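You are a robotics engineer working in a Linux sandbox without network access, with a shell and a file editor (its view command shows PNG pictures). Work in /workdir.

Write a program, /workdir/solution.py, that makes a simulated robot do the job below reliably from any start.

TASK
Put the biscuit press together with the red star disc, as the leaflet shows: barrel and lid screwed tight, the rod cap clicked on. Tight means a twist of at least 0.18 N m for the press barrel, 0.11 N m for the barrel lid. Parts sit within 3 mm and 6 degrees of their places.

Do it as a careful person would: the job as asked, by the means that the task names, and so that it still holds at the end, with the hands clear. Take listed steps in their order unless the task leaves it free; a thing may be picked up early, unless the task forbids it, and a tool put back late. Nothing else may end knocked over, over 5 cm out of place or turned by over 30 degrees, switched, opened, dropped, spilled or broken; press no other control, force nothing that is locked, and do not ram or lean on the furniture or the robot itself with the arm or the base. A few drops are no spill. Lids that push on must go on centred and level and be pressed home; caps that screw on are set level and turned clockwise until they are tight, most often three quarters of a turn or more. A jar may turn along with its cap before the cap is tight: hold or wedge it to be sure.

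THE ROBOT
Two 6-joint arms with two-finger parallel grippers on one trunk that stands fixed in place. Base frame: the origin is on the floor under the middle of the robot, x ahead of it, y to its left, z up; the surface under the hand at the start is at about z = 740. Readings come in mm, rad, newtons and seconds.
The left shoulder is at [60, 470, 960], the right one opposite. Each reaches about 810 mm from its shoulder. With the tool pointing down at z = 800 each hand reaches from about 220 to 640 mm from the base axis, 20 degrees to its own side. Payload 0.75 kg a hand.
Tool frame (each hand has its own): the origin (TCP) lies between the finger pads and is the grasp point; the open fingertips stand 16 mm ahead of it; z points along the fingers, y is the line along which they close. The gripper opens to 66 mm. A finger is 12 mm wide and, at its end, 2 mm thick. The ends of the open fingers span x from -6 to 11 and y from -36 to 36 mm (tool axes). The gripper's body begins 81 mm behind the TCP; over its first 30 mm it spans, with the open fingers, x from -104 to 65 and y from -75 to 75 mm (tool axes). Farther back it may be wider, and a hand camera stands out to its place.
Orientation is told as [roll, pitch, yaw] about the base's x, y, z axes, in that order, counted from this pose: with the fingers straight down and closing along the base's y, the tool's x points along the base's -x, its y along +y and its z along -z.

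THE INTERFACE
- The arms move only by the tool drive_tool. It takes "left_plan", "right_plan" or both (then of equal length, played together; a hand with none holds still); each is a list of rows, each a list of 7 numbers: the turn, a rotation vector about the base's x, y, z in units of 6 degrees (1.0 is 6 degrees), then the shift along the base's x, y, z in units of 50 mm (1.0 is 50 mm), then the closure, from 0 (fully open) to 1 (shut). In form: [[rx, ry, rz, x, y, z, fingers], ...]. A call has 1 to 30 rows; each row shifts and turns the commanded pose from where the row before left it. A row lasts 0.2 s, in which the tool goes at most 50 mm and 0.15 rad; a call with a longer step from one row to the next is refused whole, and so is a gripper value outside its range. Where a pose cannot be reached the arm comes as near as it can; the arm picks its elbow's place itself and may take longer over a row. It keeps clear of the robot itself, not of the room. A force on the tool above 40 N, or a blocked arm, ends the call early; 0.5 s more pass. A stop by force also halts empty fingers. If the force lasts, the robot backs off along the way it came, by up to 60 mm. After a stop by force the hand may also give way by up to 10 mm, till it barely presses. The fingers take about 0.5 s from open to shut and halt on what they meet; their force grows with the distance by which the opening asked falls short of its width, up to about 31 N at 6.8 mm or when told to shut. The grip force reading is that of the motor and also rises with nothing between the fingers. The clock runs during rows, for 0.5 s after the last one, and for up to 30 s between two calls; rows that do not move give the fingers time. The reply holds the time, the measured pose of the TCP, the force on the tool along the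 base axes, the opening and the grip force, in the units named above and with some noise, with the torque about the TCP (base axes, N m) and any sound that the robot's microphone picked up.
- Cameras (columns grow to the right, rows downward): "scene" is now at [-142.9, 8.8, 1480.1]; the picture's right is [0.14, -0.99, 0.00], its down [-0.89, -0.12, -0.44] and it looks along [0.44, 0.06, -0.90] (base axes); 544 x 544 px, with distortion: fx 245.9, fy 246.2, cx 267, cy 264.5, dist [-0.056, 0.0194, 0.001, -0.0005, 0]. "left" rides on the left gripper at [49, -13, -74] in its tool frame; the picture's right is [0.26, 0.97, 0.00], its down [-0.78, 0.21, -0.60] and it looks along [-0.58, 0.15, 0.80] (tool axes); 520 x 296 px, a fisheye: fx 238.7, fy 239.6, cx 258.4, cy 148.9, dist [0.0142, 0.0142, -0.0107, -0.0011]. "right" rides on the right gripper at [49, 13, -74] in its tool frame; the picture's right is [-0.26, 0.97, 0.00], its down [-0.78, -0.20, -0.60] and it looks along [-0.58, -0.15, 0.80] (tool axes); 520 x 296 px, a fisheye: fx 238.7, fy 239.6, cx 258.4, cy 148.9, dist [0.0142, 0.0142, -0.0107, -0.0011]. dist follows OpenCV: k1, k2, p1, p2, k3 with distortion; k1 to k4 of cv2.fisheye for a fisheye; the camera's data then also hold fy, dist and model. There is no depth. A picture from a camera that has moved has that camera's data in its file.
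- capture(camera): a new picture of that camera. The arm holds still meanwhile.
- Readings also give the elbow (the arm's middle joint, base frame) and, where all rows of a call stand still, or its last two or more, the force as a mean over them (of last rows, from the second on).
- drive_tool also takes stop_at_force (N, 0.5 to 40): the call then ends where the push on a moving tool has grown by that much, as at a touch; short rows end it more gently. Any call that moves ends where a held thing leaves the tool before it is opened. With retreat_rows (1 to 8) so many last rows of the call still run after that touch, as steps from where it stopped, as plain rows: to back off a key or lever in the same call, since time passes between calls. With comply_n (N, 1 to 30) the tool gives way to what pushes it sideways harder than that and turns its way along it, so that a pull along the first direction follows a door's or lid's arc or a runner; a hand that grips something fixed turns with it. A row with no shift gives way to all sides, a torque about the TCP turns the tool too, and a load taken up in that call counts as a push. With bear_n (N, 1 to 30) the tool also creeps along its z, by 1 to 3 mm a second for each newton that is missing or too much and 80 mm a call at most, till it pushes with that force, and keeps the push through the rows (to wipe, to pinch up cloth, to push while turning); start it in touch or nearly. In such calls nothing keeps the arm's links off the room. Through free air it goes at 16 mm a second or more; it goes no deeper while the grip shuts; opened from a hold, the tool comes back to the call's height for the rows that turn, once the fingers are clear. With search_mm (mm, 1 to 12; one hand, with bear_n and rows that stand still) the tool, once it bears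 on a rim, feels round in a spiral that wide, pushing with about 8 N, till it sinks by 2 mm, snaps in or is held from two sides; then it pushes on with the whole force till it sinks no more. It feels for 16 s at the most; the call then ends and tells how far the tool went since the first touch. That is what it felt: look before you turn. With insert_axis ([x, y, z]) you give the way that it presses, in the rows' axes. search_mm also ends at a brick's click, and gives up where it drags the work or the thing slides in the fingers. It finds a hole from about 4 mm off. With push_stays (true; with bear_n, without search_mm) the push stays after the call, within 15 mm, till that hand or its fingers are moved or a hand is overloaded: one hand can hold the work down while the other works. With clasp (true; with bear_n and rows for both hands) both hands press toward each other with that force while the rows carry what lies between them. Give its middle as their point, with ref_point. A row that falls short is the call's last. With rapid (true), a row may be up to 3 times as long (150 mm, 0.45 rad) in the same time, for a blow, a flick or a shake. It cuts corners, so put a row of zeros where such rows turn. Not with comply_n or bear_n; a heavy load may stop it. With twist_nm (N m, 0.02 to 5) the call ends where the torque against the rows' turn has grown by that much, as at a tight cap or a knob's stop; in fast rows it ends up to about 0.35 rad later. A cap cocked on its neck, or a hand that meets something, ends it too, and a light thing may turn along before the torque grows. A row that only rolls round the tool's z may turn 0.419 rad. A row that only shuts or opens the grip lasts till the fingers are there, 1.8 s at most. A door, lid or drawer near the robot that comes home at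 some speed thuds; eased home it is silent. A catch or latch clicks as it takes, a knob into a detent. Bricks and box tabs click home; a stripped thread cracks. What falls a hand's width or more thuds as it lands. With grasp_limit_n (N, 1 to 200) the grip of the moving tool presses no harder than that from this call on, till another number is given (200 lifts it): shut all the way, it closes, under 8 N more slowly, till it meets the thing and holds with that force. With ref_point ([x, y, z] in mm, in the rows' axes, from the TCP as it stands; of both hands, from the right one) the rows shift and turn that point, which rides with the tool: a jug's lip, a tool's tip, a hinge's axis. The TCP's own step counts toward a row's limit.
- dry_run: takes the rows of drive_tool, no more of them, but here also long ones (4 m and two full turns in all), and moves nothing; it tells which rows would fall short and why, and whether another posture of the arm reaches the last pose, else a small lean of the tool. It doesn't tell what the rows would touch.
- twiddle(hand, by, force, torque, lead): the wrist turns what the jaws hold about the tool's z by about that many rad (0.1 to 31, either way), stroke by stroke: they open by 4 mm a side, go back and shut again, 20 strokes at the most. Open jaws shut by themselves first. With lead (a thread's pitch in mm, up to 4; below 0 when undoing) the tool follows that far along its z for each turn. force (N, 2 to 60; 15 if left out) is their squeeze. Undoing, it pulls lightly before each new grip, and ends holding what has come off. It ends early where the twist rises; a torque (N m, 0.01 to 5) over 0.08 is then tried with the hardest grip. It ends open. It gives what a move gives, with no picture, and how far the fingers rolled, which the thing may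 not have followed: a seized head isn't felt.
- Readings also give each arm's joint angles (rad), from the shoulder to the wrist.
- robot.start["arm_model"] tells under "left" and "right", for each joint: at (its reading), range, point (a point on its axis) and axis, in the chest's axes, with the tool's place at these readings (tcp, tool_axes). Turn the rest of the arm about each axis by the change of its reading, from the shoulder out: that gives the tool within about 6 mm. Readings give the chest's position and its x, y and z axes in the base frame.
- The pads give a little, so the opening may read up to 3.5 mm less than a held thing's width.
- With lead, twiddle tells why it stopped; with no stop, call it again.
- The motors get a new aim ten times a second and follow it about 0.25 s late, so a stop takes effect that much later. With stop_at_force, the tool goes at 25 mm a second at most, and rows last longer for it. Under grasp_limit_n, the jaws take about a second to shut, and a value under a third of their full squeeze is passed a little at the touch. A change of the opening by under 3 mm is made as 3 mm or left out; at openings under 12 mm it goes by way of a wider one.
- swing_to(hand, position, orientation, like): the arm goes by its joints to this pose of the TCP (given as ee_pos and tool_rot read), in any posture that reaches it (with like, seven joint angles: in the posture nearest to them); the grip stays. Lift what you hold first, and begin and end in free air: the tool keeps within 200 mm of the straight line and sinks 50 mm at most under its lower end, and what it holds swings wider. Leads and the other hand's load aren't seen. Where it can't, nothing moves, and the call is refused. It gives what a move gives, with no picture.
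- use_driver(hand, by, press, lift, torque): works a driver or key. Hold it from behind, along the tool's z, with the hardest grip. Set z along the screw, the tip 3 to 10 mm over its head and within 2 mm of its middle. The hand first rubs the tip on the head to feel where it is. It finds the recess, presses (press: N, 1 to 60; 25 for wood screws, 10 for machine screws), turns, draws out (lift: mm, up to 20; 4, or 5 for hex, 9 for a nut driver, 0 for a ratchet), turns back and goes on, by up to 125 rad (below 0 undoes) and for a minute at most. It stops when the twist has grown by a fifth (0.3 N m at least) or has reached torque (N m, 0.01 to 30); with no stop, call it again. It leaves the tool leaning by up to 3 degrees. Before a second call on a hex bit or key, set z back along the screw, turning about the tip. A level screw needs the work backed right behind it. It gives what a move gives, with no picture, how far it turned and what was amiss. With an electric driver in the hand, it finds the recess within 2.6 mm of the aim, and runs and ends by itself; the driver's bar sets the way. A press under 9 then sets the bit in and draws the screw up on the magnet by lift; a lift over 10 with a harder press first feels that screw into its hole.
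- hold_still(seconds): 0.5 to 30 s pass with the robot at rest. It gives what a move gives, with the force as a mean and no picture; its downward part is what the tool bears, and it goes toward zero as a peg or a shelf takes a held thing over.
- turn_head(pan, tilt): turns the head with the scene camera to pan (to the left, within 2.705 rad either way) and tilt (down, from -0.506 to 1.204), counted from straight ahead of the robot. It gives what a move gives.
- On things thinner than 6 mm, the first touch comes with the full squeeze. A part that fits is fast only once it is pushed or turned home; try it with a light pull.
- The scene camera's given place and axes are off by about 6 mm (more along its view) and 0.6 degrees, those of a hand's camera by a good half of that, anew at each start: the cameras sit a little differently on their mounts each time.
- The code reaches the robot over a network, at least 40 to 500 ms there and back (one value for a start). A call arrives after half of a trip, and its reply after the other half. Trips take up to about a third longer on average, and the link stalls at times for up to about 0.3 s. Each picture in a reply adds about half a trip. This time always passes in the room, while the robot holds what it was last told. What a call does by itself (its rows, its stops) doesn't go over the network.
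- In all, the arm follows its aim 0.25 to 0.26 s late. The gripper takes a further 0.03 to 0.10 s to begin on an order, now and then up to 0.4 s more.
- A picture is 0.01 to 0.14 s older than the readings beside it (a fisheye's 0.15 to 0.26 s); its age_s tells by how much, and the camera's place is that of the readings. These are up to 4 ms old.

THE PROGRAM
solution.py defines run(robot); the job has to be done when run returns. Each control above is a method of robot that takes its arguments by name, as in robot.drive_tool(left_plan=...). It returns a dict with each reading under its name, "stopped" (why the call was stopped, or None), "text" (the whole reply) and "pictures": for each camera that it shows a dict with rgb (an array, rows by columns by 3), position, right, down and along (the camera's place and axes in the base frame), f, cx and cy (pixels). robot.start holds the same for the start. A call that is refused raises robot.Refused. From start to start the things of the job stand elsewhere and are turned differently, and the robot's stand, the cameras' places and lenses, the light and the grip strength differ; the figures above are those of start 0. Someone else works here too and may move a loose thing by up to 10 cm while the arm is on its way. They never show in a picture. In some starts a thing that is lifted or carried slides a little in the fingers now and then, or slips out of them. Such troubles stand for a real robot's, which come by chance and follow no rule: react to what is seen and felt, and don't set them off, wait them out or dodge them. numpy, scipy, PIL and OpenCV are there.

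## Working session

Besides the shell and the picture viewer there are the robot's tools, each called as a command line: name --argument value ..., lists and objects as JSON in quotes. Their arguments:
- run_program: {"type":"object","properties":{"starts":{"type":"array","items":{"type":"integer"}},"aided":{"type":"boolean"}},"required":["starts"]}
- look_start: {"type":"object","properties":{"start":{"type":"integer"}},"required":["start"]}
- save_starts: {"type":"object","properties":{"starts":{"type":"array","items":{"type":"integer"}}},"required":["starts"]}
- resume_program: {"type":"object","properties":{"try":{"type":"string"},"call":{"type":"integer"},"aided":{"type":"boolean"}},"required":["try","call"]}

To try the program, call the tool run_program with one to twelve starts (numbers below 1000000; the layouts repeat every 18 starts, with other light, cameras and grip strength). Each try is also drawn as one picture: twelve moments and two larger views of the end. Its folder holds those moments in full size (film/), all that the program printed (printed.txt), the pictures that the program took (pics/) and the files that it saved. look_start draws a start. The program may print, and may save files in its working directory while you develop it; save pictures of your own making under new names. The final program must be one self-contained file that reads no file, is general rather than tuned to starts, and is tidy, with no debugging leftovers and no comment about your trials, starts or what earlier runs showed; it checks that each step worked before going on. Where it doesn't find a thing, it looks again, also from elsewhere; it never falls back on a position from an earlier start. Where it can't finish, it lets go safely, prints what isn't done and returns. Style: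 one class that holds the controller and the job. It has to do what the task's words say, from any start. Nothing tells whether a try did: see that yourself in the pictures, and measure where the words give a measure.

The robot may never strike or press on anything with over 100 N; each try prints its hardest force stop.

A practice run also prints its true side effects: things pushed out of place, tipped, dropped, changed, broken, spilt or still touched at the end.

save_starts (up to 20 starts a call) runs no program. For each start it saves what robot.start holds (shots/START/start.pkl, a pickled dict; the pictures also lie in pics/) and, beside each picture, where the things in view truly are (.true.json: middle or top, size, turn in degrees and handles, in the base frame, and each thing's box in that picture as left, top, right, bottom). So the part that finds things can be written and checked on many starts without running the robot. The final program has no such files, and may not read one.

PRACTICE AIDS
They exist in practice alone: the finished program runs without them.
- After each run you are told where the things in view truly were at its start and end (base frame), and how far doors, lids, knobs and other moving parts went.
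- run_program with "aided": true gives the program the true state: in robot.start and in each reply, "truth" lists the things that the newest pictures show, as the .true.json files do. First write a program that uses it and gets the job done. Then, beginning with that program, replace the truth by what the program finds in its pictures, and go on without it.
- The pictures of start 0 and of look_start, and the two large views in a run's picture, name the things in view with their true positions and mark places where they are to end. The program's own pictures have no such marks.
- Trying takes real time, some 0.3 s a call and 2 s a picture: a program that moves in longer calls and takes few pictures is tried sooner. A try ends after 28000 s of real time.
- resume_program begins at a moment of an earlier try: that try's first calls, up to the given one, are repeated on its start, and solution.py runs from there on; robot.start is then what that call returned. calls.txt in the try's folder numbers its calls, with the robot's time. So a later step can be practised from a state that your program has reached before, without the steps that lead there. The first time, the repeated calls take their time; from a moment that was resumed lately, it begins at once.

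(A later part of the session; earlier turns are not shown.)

View /workdir/v/a.png

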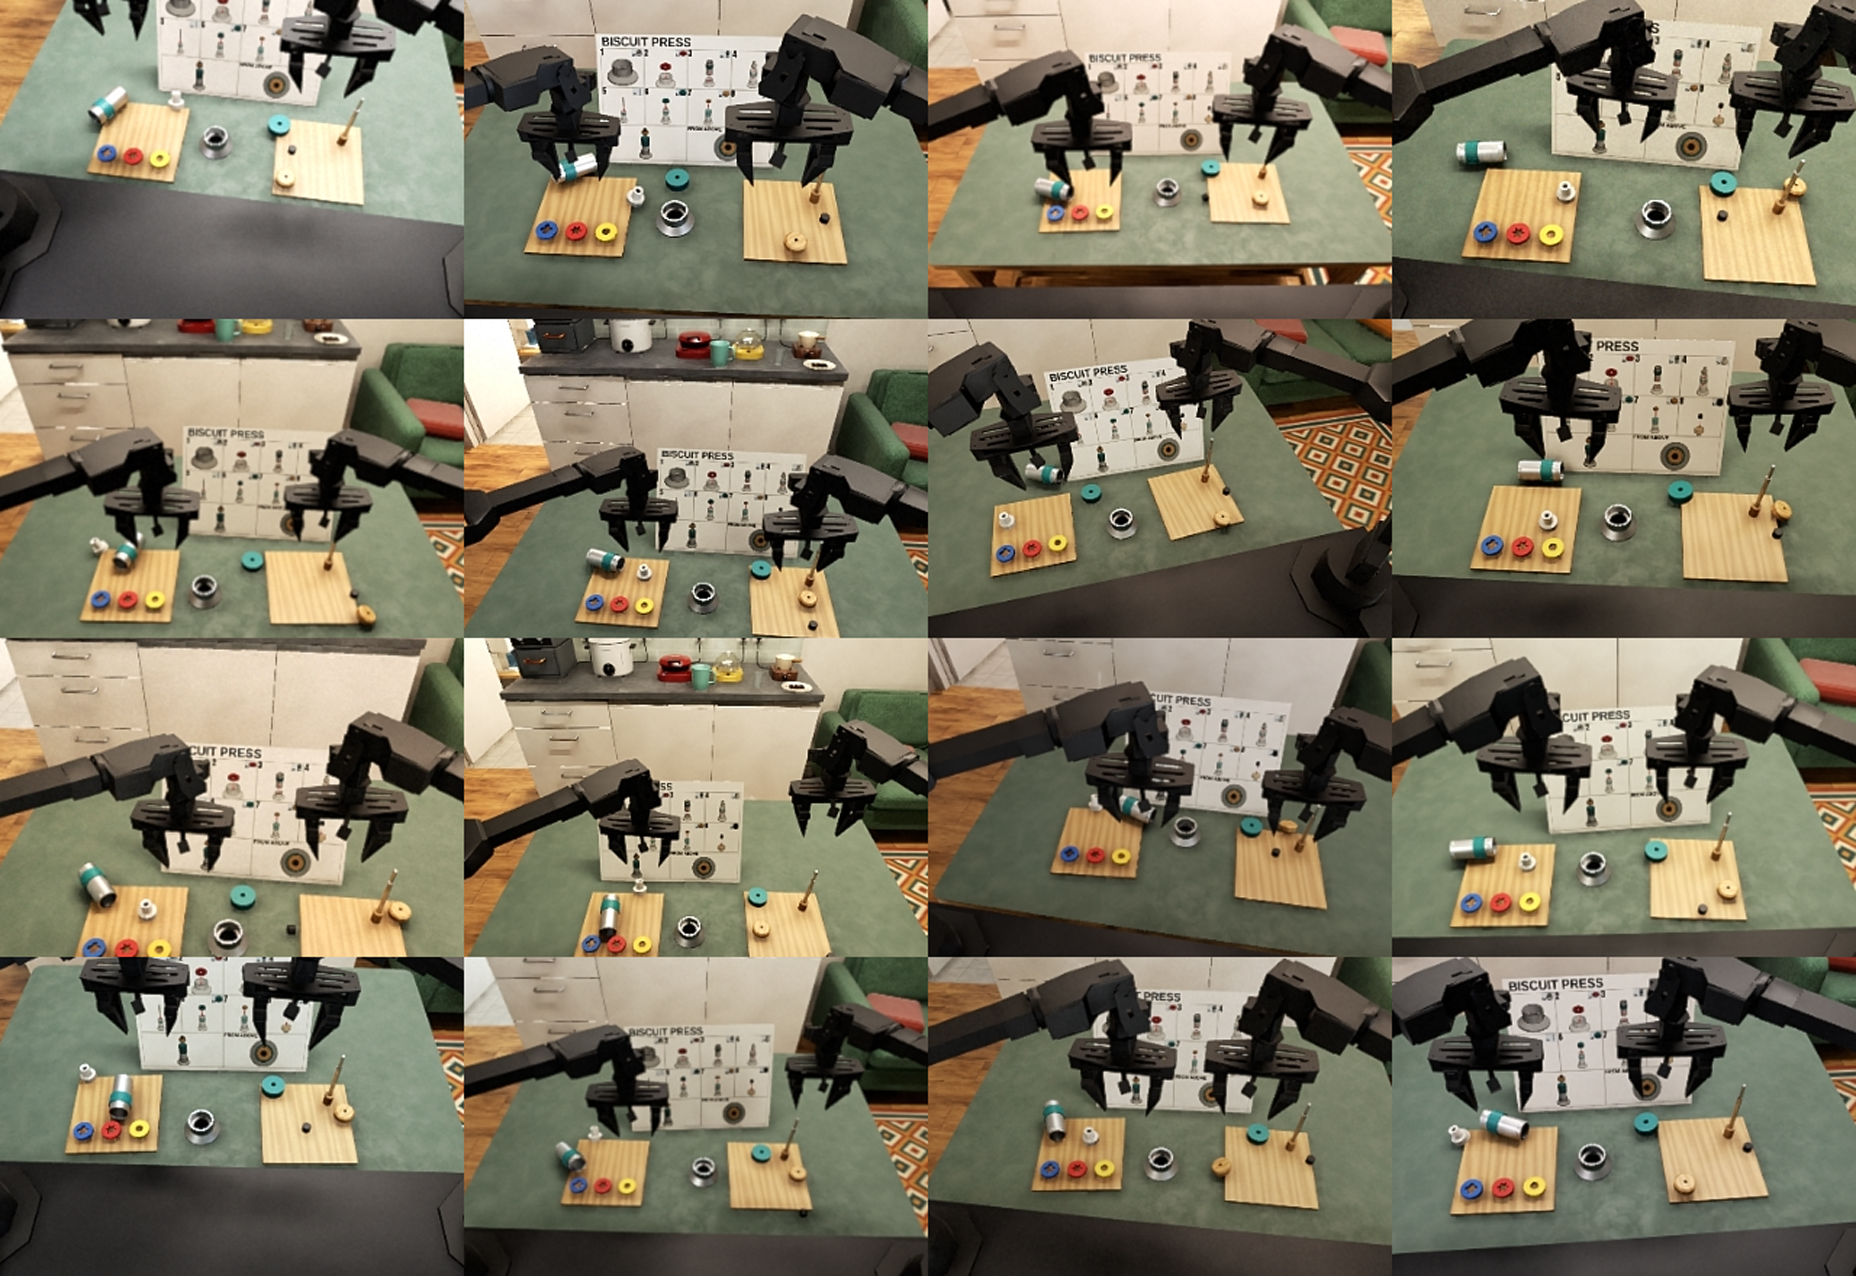

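```bash
cd /workdir; ls -la; ls runs; cat base.py; cat kin2.py; cat vis0.py
```

```text
total 1313576
drwxr-xr-x  7 agent agent      4096 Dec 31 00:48 .
drwxr-xr-x 22 root  root       4096 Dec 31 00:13 ..
-rw-r--r--  1 agent agent      1604 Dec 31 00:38 ba0.py
-rw-r--r--  1 agent agent      2668 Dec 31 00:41 ba1.py
-rw-r--r--  1 agent agent      2011 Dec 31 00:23 base.py
-rw-r--r--  1 agent agent     33014 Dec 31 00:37 cam11.pkl
-rw-r--r--  1 agent agent      2013 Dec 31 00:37 campose.py
-rw-r--r--  1 agent agent       825 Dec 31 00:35 crops.py
-rw-r--r--  1 agent agent       666 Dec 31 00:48 edgeprof.py
-rw-r--r--  1 agent agent      1915 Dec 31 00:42 fing.py
-rw-r--r--  1 agent agent      3786 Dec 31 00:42 fing2.py
-rw-r--r--  1 agent agent      8937 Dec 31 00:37 fit0.py
-rw-r--r--  1 agent agent      1001 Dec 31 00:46 fr.py
-rw-r--r--  1 agent agent 672355120 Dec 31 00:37 items.pkl
-rw-r--r--  1 agent agent 672355865 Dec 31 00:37 items2.pkl
-rw-r--r--  1 agent agent       458 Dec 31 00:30 kin.py
-rw-r--r--  1 agent agent      1391 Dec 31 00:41 kin2.py
-rw-r--r--  1 agent agent       677 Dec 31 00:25 mont.py
-rw-r--r--  1 agent agent    223569 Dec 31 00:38 obs11.pkl
drwxr-xr-x  2 agent agent      4096 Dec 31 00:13 pics
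-rw-r--r--  1 agent agent       664 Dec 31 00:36 prof.py
-rw-r--r--  1 agent agent      1381 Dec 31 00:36 prof2.py
drwxr-xr-x  9 agent agent      4096 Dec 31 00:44 runs
drwxr-xr-x 20 agent agent      4096 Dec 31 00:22 shots
-rw-r--r--  1 agent agent      4520 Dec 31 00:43 solution.py
drwxr-xr-x  3 agent agent      4096 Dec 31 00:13 start0
-rw-r--r--  1 agent agent       799 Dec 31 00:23 tab.py
drwxr-xr-x  2 agent agent      4096 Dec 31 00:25 v
-rw-r--r--  1 agent agent      1816 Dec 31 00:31 vis0.py
002_start1
003_start0
004_start1
005_start11
006_start10
006_start2
006_start4
import numpy as np, cv2, pickle, time
from scipy.spatial.transform import Rotation as Rot
R0=np.diag([-1.,1.,-1.])
def rpy(r,p,y): return Rot.from_euler('xyz',[r,p,y]).as_matrix()@R0
def rpyd(r,p,y): return rpy(*np.radians([r,p,y]))
def to_rpy(R): return Rot.from_matrix(R@R0).as_euler('xyz')
def rv(R): return Rot.from_matrix(R).as_rotvec()
def rm(v): return Rot.from_rotvec(v).as_matrix()
np.set_printoptions(precision=1,suppress=True,linewidth=200)
class B:
    def __init__(s,robot):
        s.r=robot; s.last=robot.start; s.log=[]; s.n=0
        s.cmd={h:s.pose(h) for h in('left','right')}; s.g={h:1-s.last[h+'_width']/66 if s.last[h+'_width']<65 else 0. for h in('left','right')}
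    def pose(s,h): return np.array(s.last[h+'_ee_pos'],float),rpy(*s.last[h+'_tool_rot'])
    def note(s,rep,tag):
        s.last=rep; s.log.append((tag,rep)); return rep
    def rows(s,h,p,R,g,step=40,rs=0.14,n=None):
        p0,Ra=s.cmd[h]; d=np.array(p,float)-p0; w=rv(R@Ra.T)
        n=n or int(max(1,np.ceil(np.linalg.norm(d)/step),np.ceil(np.linalg.norm(w)/rs)))
        return [[*(w/n/np.radians(6)),*(d/n/50),g]]*n
    def move(s,h,p=None,R=None,g=None,step=40,rs=.14,hold=0,**kw):
        p=s.cmd[h][0] if p is None else np.array(p,float); R=s.cmd[h][1] if R is None else R
        g=s.g[h] if g is None else g
        rows=s.rows(h,p,R,g,step,rs)+[[0,0,0,0,0,0,g]]*hold
        rows=[[float(x) for x in r] for r in rows]
        for i in range(0,len(rows),30):
            rep=s.note(s.r.drive_tool(**{h+'_plan':rows[i:i+30]},**kw),'move')
            if rep['stopped']: break
        s.cmd[h]=(p,R); s.g[h]=g
        q,Q=s.pose(h)
        print(h,'cmd',p,np.degrees(to_rpy(R)),'err',q-p,np.degrees(rv(Q@R.T)),'F',rep[h+'_ft_force'],'T',rep[h+'_ft_torque'],'w',rep[h+'_width'],rep['stopped'],'pics',list(rep.get('pictures',{})),'t',rep['time'])
        return rep
    def cap(s,c):
        rep=s.note(s.r.capture(camera=c),'cap'); return rep['pictures'][c]
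    def save(s): pickle.dump(s.log,open('log.pkl','wb'))
from base import *
def skew(v): return np.array([[0,-v[2],v[1]],[v[2],0,-v[0]],[-v[1],v[0],0.]])
def rod(w):
    return cv2.Rodrigues(np.asarray(w,float))[0]
def log3(R): return Rot.from_matrix(R).as_rotvec()
class Arm:
    def __init__(s,m,chest=(0,0,960)):
        k=[0,1,3,4,5,6]; s.ax=np.array(m['axis'])[k]; s.ax/=np.linalg.norm(s.ax,axis=1)[:,None]; s.pt=np.array(m['point'])[k]+chest; s.q0=np.array(m['at'])[k]
        s.p=np.array(m['tcp'])+chest; U,_,V=np.linalg.svd(np.array(m['tool_axes']).T); s.R=U@V; s.lim=np.array(m['range'])[k]
    def fk(s,q):
        R=np.eye(3);t=np.zeros(3);A=[];P=[]
        for a,p,d in zip(s.ax,s.pt,q-s.q0):
            A.append(R@a);P.append(R@p+t); Q=rod(a*d); t=R@(p-Q@p)+t; R=R@Q
        return R@s.p+t,R@s.R,np.array(A),np.array(P)
    def jac(s,q):
        p,R,A,P=s.fk(q); return np.r_[np.cross(A,p-P).T,A.T]
    def ik(s,p,R,q,n=6):
        W=np.r_[1,1,1,200,200,200]
        for _ in range(n):
            p1,R1,A,P=s.fk(q); J=np.r_[np.cross(A,p1-P).T,A.T]*W[:,None]; e=np.r_[p-p1,log3(R@R1.T)]*W
            q=q+np.linalg.solve(J.T@J+np.eye(6)*20,J.T@e)
        return q
    def grav(s,q):
        p,R,A,P=s.fk(q); ms=[(.8,(P[1]+P[2])/2,1),(.4,(P[2]+P[3])/2,2),(.4,(P[3]+P[4])/2,3),(.15,(P[4]+P[5])/2,4),(.7,p-R[:,2]*110,5)]
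        return np.array([sum(m*9.81e-3*np.cross(c-P[j],[0,0,-1])@A[j] for m,c,l in ms if l>=j) for j in range(6)])
from base import *
import json
from scipy.ndimage import map_coordinates
def unit(v): v=np.asarray(v,float); return v/np.linalg.norm(v,axis=-1,keepdims=True)
def camRT(p):
    R=np.array([p['right'],p['down'],p['along']],float).T
    U,_,V=np.linalg.svd(R); return U@V,np.array(p['position'],float)
def project(p,X):
    x,y,z=X[...,0],X[...,1],X[...,2]; k=p['dist']
    if p['model']=='fisheye':
        r=np.hypot(x,y)+1e-9; t=np.arctan2(r,z); t2=t*t
        s=t*(1+t2*(k[0]+t2*(k[1]+t2*(k[2]+t2*k[3]))))/r; u,v=x*s,y*s
    else:
        x,y=x/z,y/z; r2=x*x+y*y; s=1+r2*(k[0]+r2*(k[1]+r2*k[4]))
        u=x*s+2*k[2]*x*y+k[3]*(r2+2*x*x); v=y*s+k[2]*(r2+2*y*y)+2*k[3]*x*y
    return np.stack([u*p['f']+p['cx'],v*p['fy']+p['cy']],-1)
def rays(p,uv):
    uv=np.asarray(uv,float).reshape(-1,1,2); K=np.array([[p['f'],0,p['cx']],[0,p['fy'],p['cy']],[0,0,1.]])
    if p['model']=='fisheye':
        d=(uv[:,0]-[p['cx'],p['cy']])/[p['f'],p['fy']]; td=np.linalg.norm(d,axis=1)+1e-12; t=td.copy(); k=p['dist']
        for _ in range(8): t2=t*t; t=td/(1+t2*(k[0]+t2*(k[1]+t2*(k[2]+t2*k[3]))))
        return np.c_[d*(np.sin(t)/td)[:,None],np.cos(t)]
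    n=cv2.undistortPoints(uv,K,np.array(p['dist'],float))[:,0]
    return unit(np.c_[n,np.ones(len(n))])
def loadpic(f):
    p=json.load(open(f[:-4]+'.json')); p['rgb']=cv2.imread(f)[:,:,::-1].copy(); return p
def frame(a):
    a=unit(a); x=unit(np.cross([0,1,0] if abs(a[1])<.9 else [1,0,0],a)); return np.c_[x,np.cross(a,x),a]
def rectify(p,d,up,f=600,n=400):
    """pinhole view along camera-frame direction d"""
    z=unit(d); x=unit(np.cross(z,up)); y=np.cross(z,x)
    u,v=np.meshgrid(np.arange(n)-(n-1)/2,np.arange(n)-(n-1)/2)
    X=u[...,None]*x+v[...,None]*y+f*z
    m=project(p,X).astype(np.float32)
    return cv2.remap(p['rgb'],m[...,0],m[...,1],cv2.INTER_CUBIC)
```

```bash
cd /workdir; cat fit0.py; cat fing2.py; cat solution.py; cat tab.py; cat mont.py
```

```text
from vis0 import *
from scipy.optimize import least_squares
# profile: closed polygon (r,z,edge weight)
def profiles(v):
    g=lambda k:v[k]
    return {
 'ring':[(g('r_hole'),0,0),(42,0,1),(42,g('r_z0'),1),(g('r_out'),g('r_z1'),1),(g('r_out'),40,1),(g('r_in'),40,1),(g('r_in'),g('r_z2'),1),(g('r_hole'),g('r_z3'),1)],
 'disc':[(0,0,0),(22.2,0,0),(23,g('d_z0'),1),(23,g('d_z1'),0),(g('d_t'),8,1),(0,8,0)],
 'piston':[(0,0,0),(20,0,1),(20,g('p_z'),1),(g('p_r'),g('p_z'),1),(g('p_r'),38,1),(g('p_c'),38,1),(g('p_h'),g('p_hz'),1),(g('p_h'),10,0),(0,10,0)],
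 'barrel':[(20.5,0,0),(g('b_r'),0,1),(g('b_r'),g('b_z0'),1),(g('b_R'),g('b_z0'),1),(g('b_R'),g('b_z1'),1),(g('b_r'),g('b_z1'),1),(g('b_r'),100,1),(20.5,100,0)],
 'lid':[(24,0,0),(g('l_r'),0,1),(g('l_r'),20,1),(g('l_h'),20,1),(g('l_h'),16,0),(24,16,0)],
 'grip':[(g('g_h'),0,0),(g('g_t'),0,1),(23,24-g('g_z'),1),(23,g('g_z'),1),(g('g_t'),24,1),(g('g_h'),24,1)],
 'cap':[(0,0,0),(10,0,1),(10,g('c_z'),1),(g('c_t'),16,1),(0,16,0)],
 'rod':[(0,0,0),(g('s_r'),0,1),(g('s_r'),30,1),(5,30,1),(5,g('o_z'),1),(g('o_r'),g('o_z'),1),(g('o_r'),159,1),(0,159,0)],
 }
V=dict(r_hole=18,r_z0=2,r_out=27.5,r_z1=16,r_in=24,r_z2=20,r_z3=19,d_r=23,p_z=12,p_r=11,p_c=8,p_h=5.3,p_hz=35,b_r=23,b_R=25.5,b_z0=54,b_z1=80,l_r=27.5,l_h=5.6,g_h=3.8,g_t=19,g_z=19,c_z=15,c_t=9,s_r=9,o_z=123,o_r=3.5)
NAMES={'biscuit press foot ring':'ring','red star disc':'disc','yellow round disc':'disc','blue flower disc':'disc','piston':'piston','press barrel':'barrel','barrel lid':'lid','wooden palm grip':'grip','rod cap':'cap','plunger rod':'rod'}
def raster(P):
    P=np.array(P,float); k=4
    im=np.zeros((int(P[:,1].max()*k)+12,2*(int(P[:,0].max()*k)+6)+1),np.uint8); o=im.shape[1]//2
    for s in(1,-1): cv2.fillPoly(im,[np.round(np.c_[o+s*P[:,0]*k,P[:,1]*k+6]).astype(np.int32)],1)
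    return cv2.erode(im,np.ones((5,5),np.uint8))[:,o:]
def hidden(ras,X,eye):
    d=unit(eye-X); Y=X[:,None]+d[:,None]*np.arange(.8,130,.8)[None,:,None]
    i=np.clip((Y[...,2]*4+6.5).astype(int),0,ras.shape[0]-1); j=np.clip((np.hypot(Y[...,0],Y[...,1])*4+.5).astype(int),0,ras.shape[1]-1)
    return ras[i,j].any(1)
def samples(P,eye,step):
    """(i0,i1,frac,phi,isline)"""
    P=np.array(P,float); out=[]; rho=np.hypot(*eye[:2]); pe=np.arctan2(eye[1],eye[0])
    for i,(r,z,w) in enumerate(P):
        if w and r>0:
            n=max(12,int(2*np.pi*r/step)); out+=[(i,i,0,a,0) for a in np.arange(n)*2*np.pi/n]
        j=(i+1)%len(P); r1,z1=P[j,:2]
        if z1>z+1 and r>0:
            nr,nz=z1-z,r-r1; c=(nr*r-nz*(eye[2]-z))/(nr*rho+1e-9)
            if abs(c)<1:
                n=max(1,int((z1-z)/step))
                out+=[(i,j,(k+.5)/n,pe+s*np.arccos(c),1) for s in(1,-1) for k in range(n)]
    return np.array(out)
def points(P,S):
    P=np.array(P,float); a,b=P[S[:,0].astype(int),:2],P[S[:,1].astype(int),:2]; m=a+(b-a)*S[:,2:3]; c,s=np.cos(S[:,3]),np.sin(S[:,3])
    X=np.c_[m[:,0]*c,m[:,0]*s,m[:,1]]
    T=np.where(S[:,4:5]>0,np.c_[(b-a)[:,0]*c,(b-a)[:,0]*s,(b-a)[:,1]],np.c_[-s,c,0*s])
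    return X,unit(T)
def prep(p):
    if 'g' not in p:
        im=cv2.GaussianBlur(p['rgb'].astype(np.float32),(0,0),.7)
        p['g']=im; p['dark']=cv2.dilate(cv2.morphologyEx((im.max(2)<45).astype(np.uint8),cv2.MORPH_OPEN,np.ones((5,5))),np.ones((7,7)))
        n,lab=cv2.connectedComponents(p['dark']); keep=set(lab[-1])|set(lab[:,0])|set(lab[:,-1]); keep.discard(0); p['dark']=np.isin(lab,list(keep))
def measure(p,P,R,t,L,bias=None):
    prep(p); eye=-R.T@t; step=2.0*np.linalg.norm(t)/p['f']
    S=samples(P,eye,step); X,T=points(P,S); ok=~hidden(raster(P),X,eye)
    u=project(p,X@R.T+t); tg=project(p,(X+.1*T)@R.T+t)-u; tg=unit(tg); n=np.c_[-tg[:,1],tg[:,0]]
    H,W=p['dark'].shape; ok&=(u[:,0]>3)&(u[:,0]<W-4)&(u[:,1]>3)&(u[:,1]<H-4)
    ok[ok]&=~p['dark'][u[ok,1].astype(int),u[ok,0].astype(int)]
    S,X,u,n,tg=S[ok],X[ok],u[ok],n[ok],tg[ok]
    if len(S)<5: return None
    s=np.arange(-L-1,L+1.01,.25)
    prof=0
    for o in(-1,0,1):
        m=(u[:,None]+n[:,None]*s[None,:,None]+o*tg[:,None]).astype(np.float32)
        prof=prof+cv2.remap(p['g'],m[...,0],m[...,1],cv2.INTER_CUBIC,borderMode=cv2.BORDER_REPLICATE)/3
    g=np.linalg.norm(prof[:,4:]-prof[:,:-4],axis=2); s=s[2:-2]
    pk=(g[:,1:-1]>g[:,:-2])&(g[:,1:-1]>=g[:,2:])
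    off=s[1:-1]+.125*(g[:,:-2]-g[:,2:])/np.minimum(g[:,:-2]+g[:,2:]-2*g[:,1:-1],-1e-6)*pk
    w=pk*g[:,1:-1]**2/(g[:,1:-1]**2+12**2)
    return dict(S=S,X=X,u=u,n=n,off=off,w=w)
def jac(p,Xc,n,c):
    D=np.stack([((project(p,Xc+e*.05)-project(p,Xc-e*.05))*n).sum(1)/.1 for e in np.eye(3)],1)
    return np.c_[D,np.cross(Xc-c,D)]
def em(J,off,w,prior,sigs,d0=None):
    d=np.zeros(J.shape[1]) if d0 is None else d0
    for sg in sigs:
        e=off-(J@d)[:,None]; k=w*np.exp(-e*e/(2*sg*sg)); K=k.sum(1); m=(k*off).sum(1)/(K+1e-9); W=K/(K+.15)
        d=np.linalg.solve((J.T*W)@J/sg**2+prior,(J.T*W)@m/sg**2)
    e=off-(J@d)[:,None]; sc=(w*np.exp(-e*e/(2*.6**2))).max(1)
    return d,m,W,sc.mean()
def search(p,P,R,t,rad):
    m=measure(p,P,R,t,1)
    gx=cv2.Sobel(p['g'],-1,1,0)/8; gy=cv2.Sobel(p['g'],-1,0,1)/8
    sh=np.stack(np.meshgrid(np.arange(-rad,rad+1),np.arange(-rad,rad+1)),-1).reshape(-1,2)
    q=np.round(m['u'][None]+sh[:,None]).astype(int); y=np.clip(q[...,1],0,gx.shape[0]-1);x=np.clip(q[...,0],0,gx.shape[1]-1)
    g=((gx[y,x]*m['n'][None,:,:1]+gy[y,x]*m['n'][None,:,1:])**2).sum(2)
    sc=(g/(g+15**2)).mean(1); b=sh[sc.argmax()]
    c=m['X'].mean(0)@R.T+t; d=rays(p,project(p,c)+b)[0]
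    Q=rm(np.cross(unit(c),d)); return Q@R,Q@t
def fit(p,P,R,t,Ls=(6,4,3,2)):
    for L in Ls:
        m=measure(p,P,R,t,L)
        if m is None: return R,t,0
        Xc=m['X']@R.T+t; c=Xc.mean(0); J=jac(p,Xc,m['n'],c)
        d,_,_,sc=em(J,m['off'],m['w'],np.diag([.01]*3+[400]*3),np.geomspace(L/2.5,.5,8))
        Q=rm(d[3:]); R=Q@R; t=Q@(t-c)+c+d[:3]
    return R,t,sc
def draw(p,items,size=380):
    P,R,t=items[0]; Pm=np.array(P); c=R@[0,0,Pm[:,1].max()/2]+t; f=size*np.linalg.norm(c)/(max(Pm[:,0].max()*2,Pm[:,1].max())*1.2+12)
    z=unit(c); x=unit(np.cross(z,[0,1,0])); y=np.cross(z,x)
    im=rectify(p,c,[0,1,0],f,size)[:,:,::-1].copy()
    for P,R,t in items:
        m=measure(p,P,R,t,1)
        if m is None: continue
        Xc=m['X']@R.T+t
        for q in Xc: cv2.circle(im,(int(16*(q@x/(q@z)*f+(size-1)/2)),int(16*(q@y/(q@z)*f+(size-1)/2))),14,(255,0,255),-1,cv2.LINE_AA,4)
    return im
def sheet(ims,out,cols=5):
    ims=list(ims)
    while len(ims)%cols: ims.append(ims[0]*0)
    cv2.imwrite(out,np.vstack([np.hstack(ims[i:i+cols]) for i in range(0,len(ims),cols)]))
def emaps(p):
    if 'E' in p: return p['E']
    prep(p); im=np.sqrt(p['g']+8)*20
    gx=cv2.Sobel(im,-1,1,0)/8; gy=cv2.Sobel(im,-1,0,1)/8
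    a,b,c=(gx*gx).sum(2),(gx*gy).sum(2),(gy*gy).sum(2)
    th=.5*np.arctan2(2*b,a-c); m=np.sqrt(.5*(a+c+np.sqrt((a-c)**2+4*b*b)))
    yy,xx=np.indices(m.shape,dtype=np.float32); dx,dy=np.cos(th),np.sin(th)
    pk=(m>=cv2.remap(m,xx+dx,yy+dy,1))&(m>=cv2.remap(m,xx-dx,yy-dy,1))
    s=pk*m*m/(m*m+7**2)*~p['dark']; E=[]
    for sg in (2.2,1.):
        e=[]
        for k in range(12):
            x=(s*np.exp(-(np.sin(th-k*np.pi/12)/.28)**2/2)).astype(np.float32)
            y=x.copy()
            for r in (1,2,3,4,5):
                y=np.maximum(y,cv2.dilate(x,cv2.getStructuringElement(cv2.MORPH_ELLIPSE,(2*r+1,)*2))*np.exp(-r*r/2/sg**2))
            e.append(y)
        E.append(np.array(e,np.float32))
    p['E']=E; return E
rng=np.random.default_rng(0)
def locate(p,P,R,t,sp=7,sa=4,N=6000):
    E=emaps(p); m=measure(p,P,R,t,1)
    if m is None: return R,t,0
    idx=rng.permutation(len(m['u']))[:160]; Xc=m['X'][idx]@R.T+t; c=Xc.mean(0); u=m['u'][idx]; n=m['n'][idx]
    Jx=jac(p,Xc,np.array([[1.,0]]),c); Jy=jac(p,Xc,np.array([[0,1.]]),c)
    B=np.zeros((6,5)); B[:3,:3]=np.eye(3)*sp; B[3:,3:]=R[:,:2]*np.radians(sa)
    k=np.round(np.arctan2(n[:,1],n[:,0])/np.pi*12).astype(int)%12
    Jx,Jy=Jx@B,Jy@B; Jn=Jx*n[:,:1]+Jy*n[:,1:]; C=np.linalg.cholesky(np.linalg.inv(Jn.T@Jn/len(Jn)+np.eye(5)*2))
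    H,W=E[0].shape[1:]
    def score(z,e): return e[k,np.clip(u[:,1]+z@Jy.T+.5,0,H-1).astype(int),np.clip(u[:,0]+z@Jx.T+.5,0,W-1).astype(int)].mean(1)-.004*(z*z).sum(1)
    z=rng.normal(size=(N,5))*1.1; z=z[np.argsort(-score(z,E[0]))[:40]]
    for e,sg in ((0,1.2),(0,.8),(0,.6),(1,.6),(1,.4),(1,.3)):
        y=z[:,None]+(rng.normal(size=(len(z),30,5))@C.T)*sg; y[:,0]=z
        s=score(y.reshape(-1,5),E[e]).reshape(len(z),30); z=y[np.arange(len(z)),s.argmax(1)]; s=s.max(1)
    out=[]
    for zz in z[np.argsort(-s)[:3]]:
        d=B@zz; Q=rm(d[3:]); out.append(fit(p,P,Q@R,Q@(t-c)+c+d[:3],(3,2,2)))
    return max(out,key=lambda o:o[2])
V.update(r_z0=1.5,r_out=27.5,r_z1=16.4,r_in=24.3,r_z2=18,r_z3=18,p_z=14,s_r=10.5,o_z=125,l_h=5.4,b_z1=82,g_z=19.5)
V.update(r_hole=19,r_z0=2.5,r_z1=16.5,r_in=24.5,r_z2=18.2,r_z3=15.7,p_z=13,p_c=7.7,p_h=5,p_hz=35.4,b_r=23.2,b_z0=54.6,g_z=20,c_z=15,c_t=9,s_r=11,d_z0=.8,d_z1=7.2,d_t=22.4,o_z=125.5,o_r=3.3,g_h=3.6)
from fing import *
from kin2 import rod
MR={'left':np.array([[0.2558,0.9667,0],[-0.7758,0.2052,-0.5967],[-0.5768,0.1527,0.8025]]).T,'right':np.array([[-0.2558,0.9667,0],[-0.7758,-0.2052,-0.5967],[-0.5768,-0.1527,0.8025]]).T}
MT={'left':np.array([48.56,-12.85,-74.]),'right':np.array([48.56,12.85,-74.])}
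pics=[(s,h,S[s]['pictures'][h],S[s][h+'_width']) for s in range(18) for h in('left','right')]+[(11,'right',obs[i][1]['pictures']['right'],obs[i][2]['right_width']) for i in(39,40,41,42)]
keys=sorted({(s,h) for s,h,_,_ in pics})
Vt=np.array([[9.3,2,17.5],[2,0,15],[-19,5,-42],[19,18,-25],[9.3,0,17.5]])  # A outer, B, C, D, A inner
segs=[(1,2,22,0),(0,3,16,0),(4,1,5,-1)]
def model(Vt,w,h):
    X=[];T=[];B=[];N=[]
    for s in(1,-1):
        for a,b,n,_ in segs:
            for f in (np.arange(n)+1)/(n+1):
                X.append((Vt[a]*(1-f)+Vt[b]*f+[0,w/2,0])*[1,s,1]); T.append(unit(Vt[b]-Vt[a])*[1,s,1]); bb=np.zeros(5);bb[a]=1-f;bb[b]=f; B.append(np.kron(bb,[1,s,1])); N.append(s*(1 if a==0 else -1))
    return np.array(X),np.array(T),np.array(B),np.array(N)
def meas(p,w,h,x,Vt,L):
    X,T,B,N=model(Vt,w,h); R=rod(x[3:])@MR[h]; t=MT[h]+x[:3]
    Xc=(X-t)@R; u=project(p,Xc); tg=unit(project(p,(X+.1*T-t)@R)-u); n=np.c_[-tg[:,1],tg[:,0]]*N[:,None]*-1
    if 'lin' not in p: p['lin']=cv2.GaussianBlur((p['rgb'].astype(np.float32)/255).mean(2)**GAM,(0,0),.7)
    s=np.arange(-L-1,L+1.01,.25); m=(u[:,None]+n[:,None]*s[None,:,None]).astype(np.float32); prof=cv2.remap(p['lin'],m[...,0],m[...,1],cv2.INTER_CUBIC,borderMode=cv2.BORDER_REPLICATE)
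    g=prof[:,4:]-prof[:,:-4]; s=s[2:-2]; pk=(g[:,1:-1]>g[:,:-2])&(g[:,1:-1]>=g[:,2:])&(g[:,1:-1]>0)
    off=s[1:-1]+.125*(g[:,:-2]-g[:,2:])/np.minimum(g[:,:-2]+g[:,2:]-2*g[:,1:-1],-1e-9)*pk
    dark=np.minimum.accumulate(prof,1)[:,3:-3]<.25**GAM
    wt=pk*dark*g[:,1:-1]**2/(g[:,1:-1]**2+.03**2)
    D=np.stack([((project(p,(X+e*.05-t)@R)-project(p,(X-e*.05-t)@R))*n).sum(1)/.1 for e in np.eye(3)],1)
    return np.c_[-D,-np.cross(X-t,D)],np.tile(D,5)*B,off,wt,u,n
import sys
GAM=float(sys.argv[1]) if len(sys.argv)>1 else 2.2
x={k:np.zeros(6) for k in keys}; sd=np.r_[[3]*3,[.006]*3]
def init():
  for s,h,p,w in pics[:36]:
    J,_,off,wt,u,n=meas(p,w,h,np.zeros(6),Vt,30)
    Z=rng.normal(size=(6000,3))*4; pred=Z@J[:,:3].T; sm=cv2.GaussianBlur(wt.astype(np.float32),(0,0),sigmaX=6,sigmaY=.01)
    idx=np.clip(np.round((pred+30.25)*4).astype(int),0,wt.shape[1]-1); x[s,h][:3]=Z[sm[np.arange(len(J)),idx].sum(1).argmax()]
init()
for L in (8,6,4,3,3,2,2,2):
    n=6*len(keys)+15; H=np.diag(np.r_[np.tile(1/sd**2,len(keys)),[.05]*15]); g=-np.r_[np.concatenate([x[k]/sd**2 for k in keys]),[0]*15]; scs=[]
    for s,h,p,w in pics:
        J,Jv,off,wt,u,nn=meas(p,w,h,x[s,h],Vt,L); d,m,W,sc=em(J,off,wt,np.diag(1/sd**2),np.geomspace(L/2,max(.6,L/4),5)); scs.append(sc)
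        F=np.zeros((len(J),n)); j=6*keys.index((s,h)); F[:,j:j+6]=J; F[:,-15:]=Jv; H+=(F.T*W)@F; g+=(F.T*W)@m
    # pin the sliding freedom along each edge
    for i,ax in ((0,2),(1,2),(2,2),(3,2),(4,2),(4,1)): H[n-15+3*i+ax,n-15+3*i+ax]+=1e3
    d=np.linalg.solve(H,g); Vt=Vt+d[-15:].reshape(5,3)
    for j,k in enumerate(keys): x[k]=x[k]+d[6*j:6*j+6]
np.set_printoptions(precision=2)
print(Vt,np.round(scs,2)); A=np.array([x[k] for k in keys]); print(A[:,:3].mean(0),A[:,:3].std(0),np.degrees(A[:,3:]).std(0)); print(x[11,'left'],x[11,'right'],x[0,'left'],x[0,'right'])
ims=[]
for i in (0,3,22,38):
    s,h,p,w=pics[i]; J,Jv,off,wt,u,nn=meas(p,w,h,x[s,h],Vt,2); im=cv2.resize((255*(p['rgb'][:,:,::-1]/255.)**.6).astype(np.uint8),None,fx=3,fy=3,interpolation=cv2.INTER_CUBIC)
    for q,e in zip(u,nn): cv2.line(im,tuple((q*3+1).round().astype(int)),tuple(((q+e*2)*3+1).round().astype(int)),(255,0,255),1)
    ims.append(im[150:700,300:1260])
sheet(ims,'v/a.png',2)
import numpy as np, cv2, pickle, time
from scipy.spatial.transform import Rotation as Rot
R0=np.diag([-1.,1.,-1.])
def rpy(r,p,y): return Rot.from_euler('xyz',[r,p,y]).as_matrix()@R0
def rpyd(r,p,y): return rpy(*np.radians([r,p,y]))
def to_rpy(R): return Rot.from_matrix(R@R0).as_euler('xyz')
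def rv(R): return Rot.from_matrix(R).as_rotvec()
def rm(v): return Rot.from_rotvec(v).as_matrix()
np.set_printoptions(precision=1,suppress=True,linewidth=200)
class B:
    def __init__(s,robot):
        s.r=robot; s.last=robot.start; s.log=[]; s.n=0
        s.cmd={h:s.pose(h) for h in('left','right')}; s.g={h:1-s.last[h+'_width']/66 if s.last[h+'_width']<65 else 0. for h in('left','right')}
    def pose(s,h): return np.array(s.last[h+'_ee_pos'],float),rpy(*s.last[h+'_tool_rot'])
    def note(s,rep,tag):
        s.last=rep; s.log.append((tag,rep)); return rep
    def rows(s,h,p,R,g,step=40,rs=0.14,n=None):
        p0,Ra=s.cmd[h]; d=np.array(p,float)-p0; w=rv(R@Ra.T)
        n=n or int(max(1,np.ceil(np.linalg.norm(d)/step),np.ceil(np.linalg.norm(w)/rs)))
        return [[*(w/n/np.radians(6)),*(d/n/50),g]]*n
    def move(s,h,p=None,R=None,g=None,step=40,rs=.14,hold=0,**kw):
        p=s.cmd[h][0] if p is None else np.array(p,float); R=s.cmd[h][1] if R is None else R
        g=s.g[h] if g is None else g
        rows=s.rows(h,p,R,g,step,rs)+[[0,0,0,0,0,0,g]]*hold
        rows=[[float(x) for x in r] for r in rows]
        for i in range(0,len(rows),30):
            rep=s.note(s.r.drive_tool(**{h+'_plan':rows[i:i+30]},**kw),'move')
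            if rep['stopped']: break
        s.cmd[h]=(p,R); s.g[h]=g
        q,Q=s.pose(h)
        print(h,'cmd',p,np.degrees(to_rpy(R)),'err',q-p,np.degrees(rv(Q@R.T)),'F',rep[h+'_ft_force'],'T',rep[h+'_ft_torque'],'w',rep[h+'_width'],rep['stopped'],'pics',list(rep.get('pictures',{})),'t',rep['time'])
        return rep
    def cap(s,c):
        rep=s.note(s.r.capture(camera=c),'cap'); return rep['pictures'][c]
    def save(s): pickle.dump(s.log,open('log.pkl','wb'))
def skew(v): return np.array([[0,-v[2],v[1]],[v[2],0,-v[0]],[-v[1],v[0],0.]])
def rod(w):
    return cv2.Rodrigues(np.asarray(w,float))[0]
def log3(R): return Rot.from_matrix(R).as_rotvec()
class Arm:
    def __init__(s,m,chest=(0,0,960)):
        k=[0,1,3,4,5,6]; s.ax=np.array(m['axis'])[k]; s.ax/=np.linalg.norm(s.ax,axis=1)[:,None]; s.pt=np.array(m['point'])[k]+chest; s.q0=np.array(m['at'])[k]
        s.p=np.array(m['tcp'])+chest; U,_,V=np.linalg.svd(np.array(m['tool_axes']).T); s.R=U@V; s.lim=np.array(m['range'])[k]
    def fk(s,q):
        R=np.eye(3);t=np.zeros(3);A=[];P=[]
        for a,p,d in zip(s.ax,s.pt,q-s.q0):
            A.append(R@a);P.append(R@p+t); Q=rod(a*d); t=R@(p-Q@p)+t; R=R@Q
        return R@s.p+t,R@s.R,np.array(A),np.array(P)
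    def jac(s,q):
        p,R,A,P=s.fk(q); return np.r_[np.cross(A,p-P).T,A.T]
    def ik(s,p,R,q,n=6):
        W=np.r_[1,1,1,200,200,200]
        for _ in range(n):
            p1,R1,A,P=s.fk(q); J=np.r_[np.cross(A,p1-P).T,A.T]*W[:,None]; e=np.r_[p-p1,log3(R@R1.T)]*W
            q=q+np.linalg.solve(J.T@J+np.eye(6)*20,J.T@e)
        return q
    def grav(s,q):
        p,R,A,P=s.fk(q); ms=[(.8,(P[1]+P[2])/2,1),(.4,(P[2]+P[3])/2,2),(.4,(P[3]+P[4])/2,3),(.15,(P[4]+P[5])/2,4),(.7,p-R[:,2]*110,5)]
        return np.array([sum(m*9.81e-3*np.cross(c-P[j],[0,0,-1])@A[j] for m,c,l in ms if l>=j) for j in range(6)])
def run(robot):
    b=B(robot); out=[]
    arms={h:Arm(robot.start['arm_model'][h]) for h in('left','right')}
    def both(T,n=1,hold=0,tag=''):
        plan={}
        for h in T:
            p,R=T[h]; plan[h+'_plan']=[[float(x) for x in r] for r in b.rows(h,p,R,0.,n=n)+[[0]*7]*hold]; b.cmd[h]=(np.array(p,float),R)
        r=b.note(robot.drive_tool(**plan),tag); out.append((tag,dict(b.cmd),r))
    for P in ({'left':[300,300,960],'right':[280,-300,980]},{'left':[330,110,880],'right':[300,-90,880]}):
        both({h:(P[h],R0) for h in P},n=10,tag='go')
        q0={h:arms[h].ik(np.array(P[h],float),R0,np.delete(b.last[h+'_joint angles'],2)) for h in P}
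        sg=np.array([1,1,-1,1,1,1.])
        def to(d,tag,n=1,hold=0): both({h:arms[h].fk(q0[h]+d*sg)[:2] for h in P},n,hold,tag)
        to(.04,'a',3)
        for k in range(3): to(.04,'hold',1)
        to(.04,'hold',1,20)
        for d in np.arange(.036,-.0401,-.004): to(d,'dn')
        for k in range(2): to(-.04,'hold',1)
        to(-.04,'hold',1,20)
        to(0,'b',1); to(0,'hold'); to(0,'hold',1,20)
    pickle.dump((robot.start['arm_model'],out),open('out.pkl','wb'))
import json,pickle,glob,collections
D=collections.defaultdict(list)
for s in range(18):
    seen={}
    for c in ('scene','left','right'):
        for t in json.load(open(f'shots/{s}/pics/000_{c}.true.json'))['things']:
            n=t['name']
            if n=='parts board': n+= ' L' if t['size'][2]<20 else ' R'
            seen[n]=t
    for n,t in seen.items(): D[n].append((s,t))
for n in D:
    print(n)
    for s,t in D[n]: print('  ',s,t['centre'],t['size'],t['yaw'],t['tilt'],t['foot_top_z'],{k:v for k,v in t.items() if k not in('name','centre','size','yaw','tilt','foot_top_z','box')})
for s in range(18):
    st=pickle.load(open(f'shots/{s}/start.pkl','rb'))
    print(s,st['left_ee_pos'],st['right_ee_pos'],st['head pan, tilt'],st['chest position'],st['pictures']['scene']['position'])
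import sys,cv2,numpy as np,glob
# mont.py out cols scale rot files...
out,cols,sc,rot=sys.argv[1],int(sys.argv[2]),float(sys.argv[3]),int(sys.argv[4])
ims=[]
for f in sys.argv[5:]:
    im=cv2.imread(f)
    if rot and im.shape[0]==296: im=im[::-1,::-1].copy()
    im=cv2.resize(im,None,fx=sc,fy=sc,interpolation=cv2.INTER_CUBIC)
    cv2.putText(im,f.split('/')[-1][:-4],(5,15),0,.5,(0,255,255),1)
    ims.append(im)
H=max(i.shape[0] for i in ims);W=max(i.shape[1] for i in ims)
ims=[np.pad(i,((0,H-i.shape[0]),(0,W-i.shape[1]),(0,0))) for i in ims]
while len(ims)%cols: ims.append(ims[0]*0)
cv2.imwrite(out,np.vstack([np.hstack(ims[i:i+cols]) for i in range(0,len(ims),cols)]))
```

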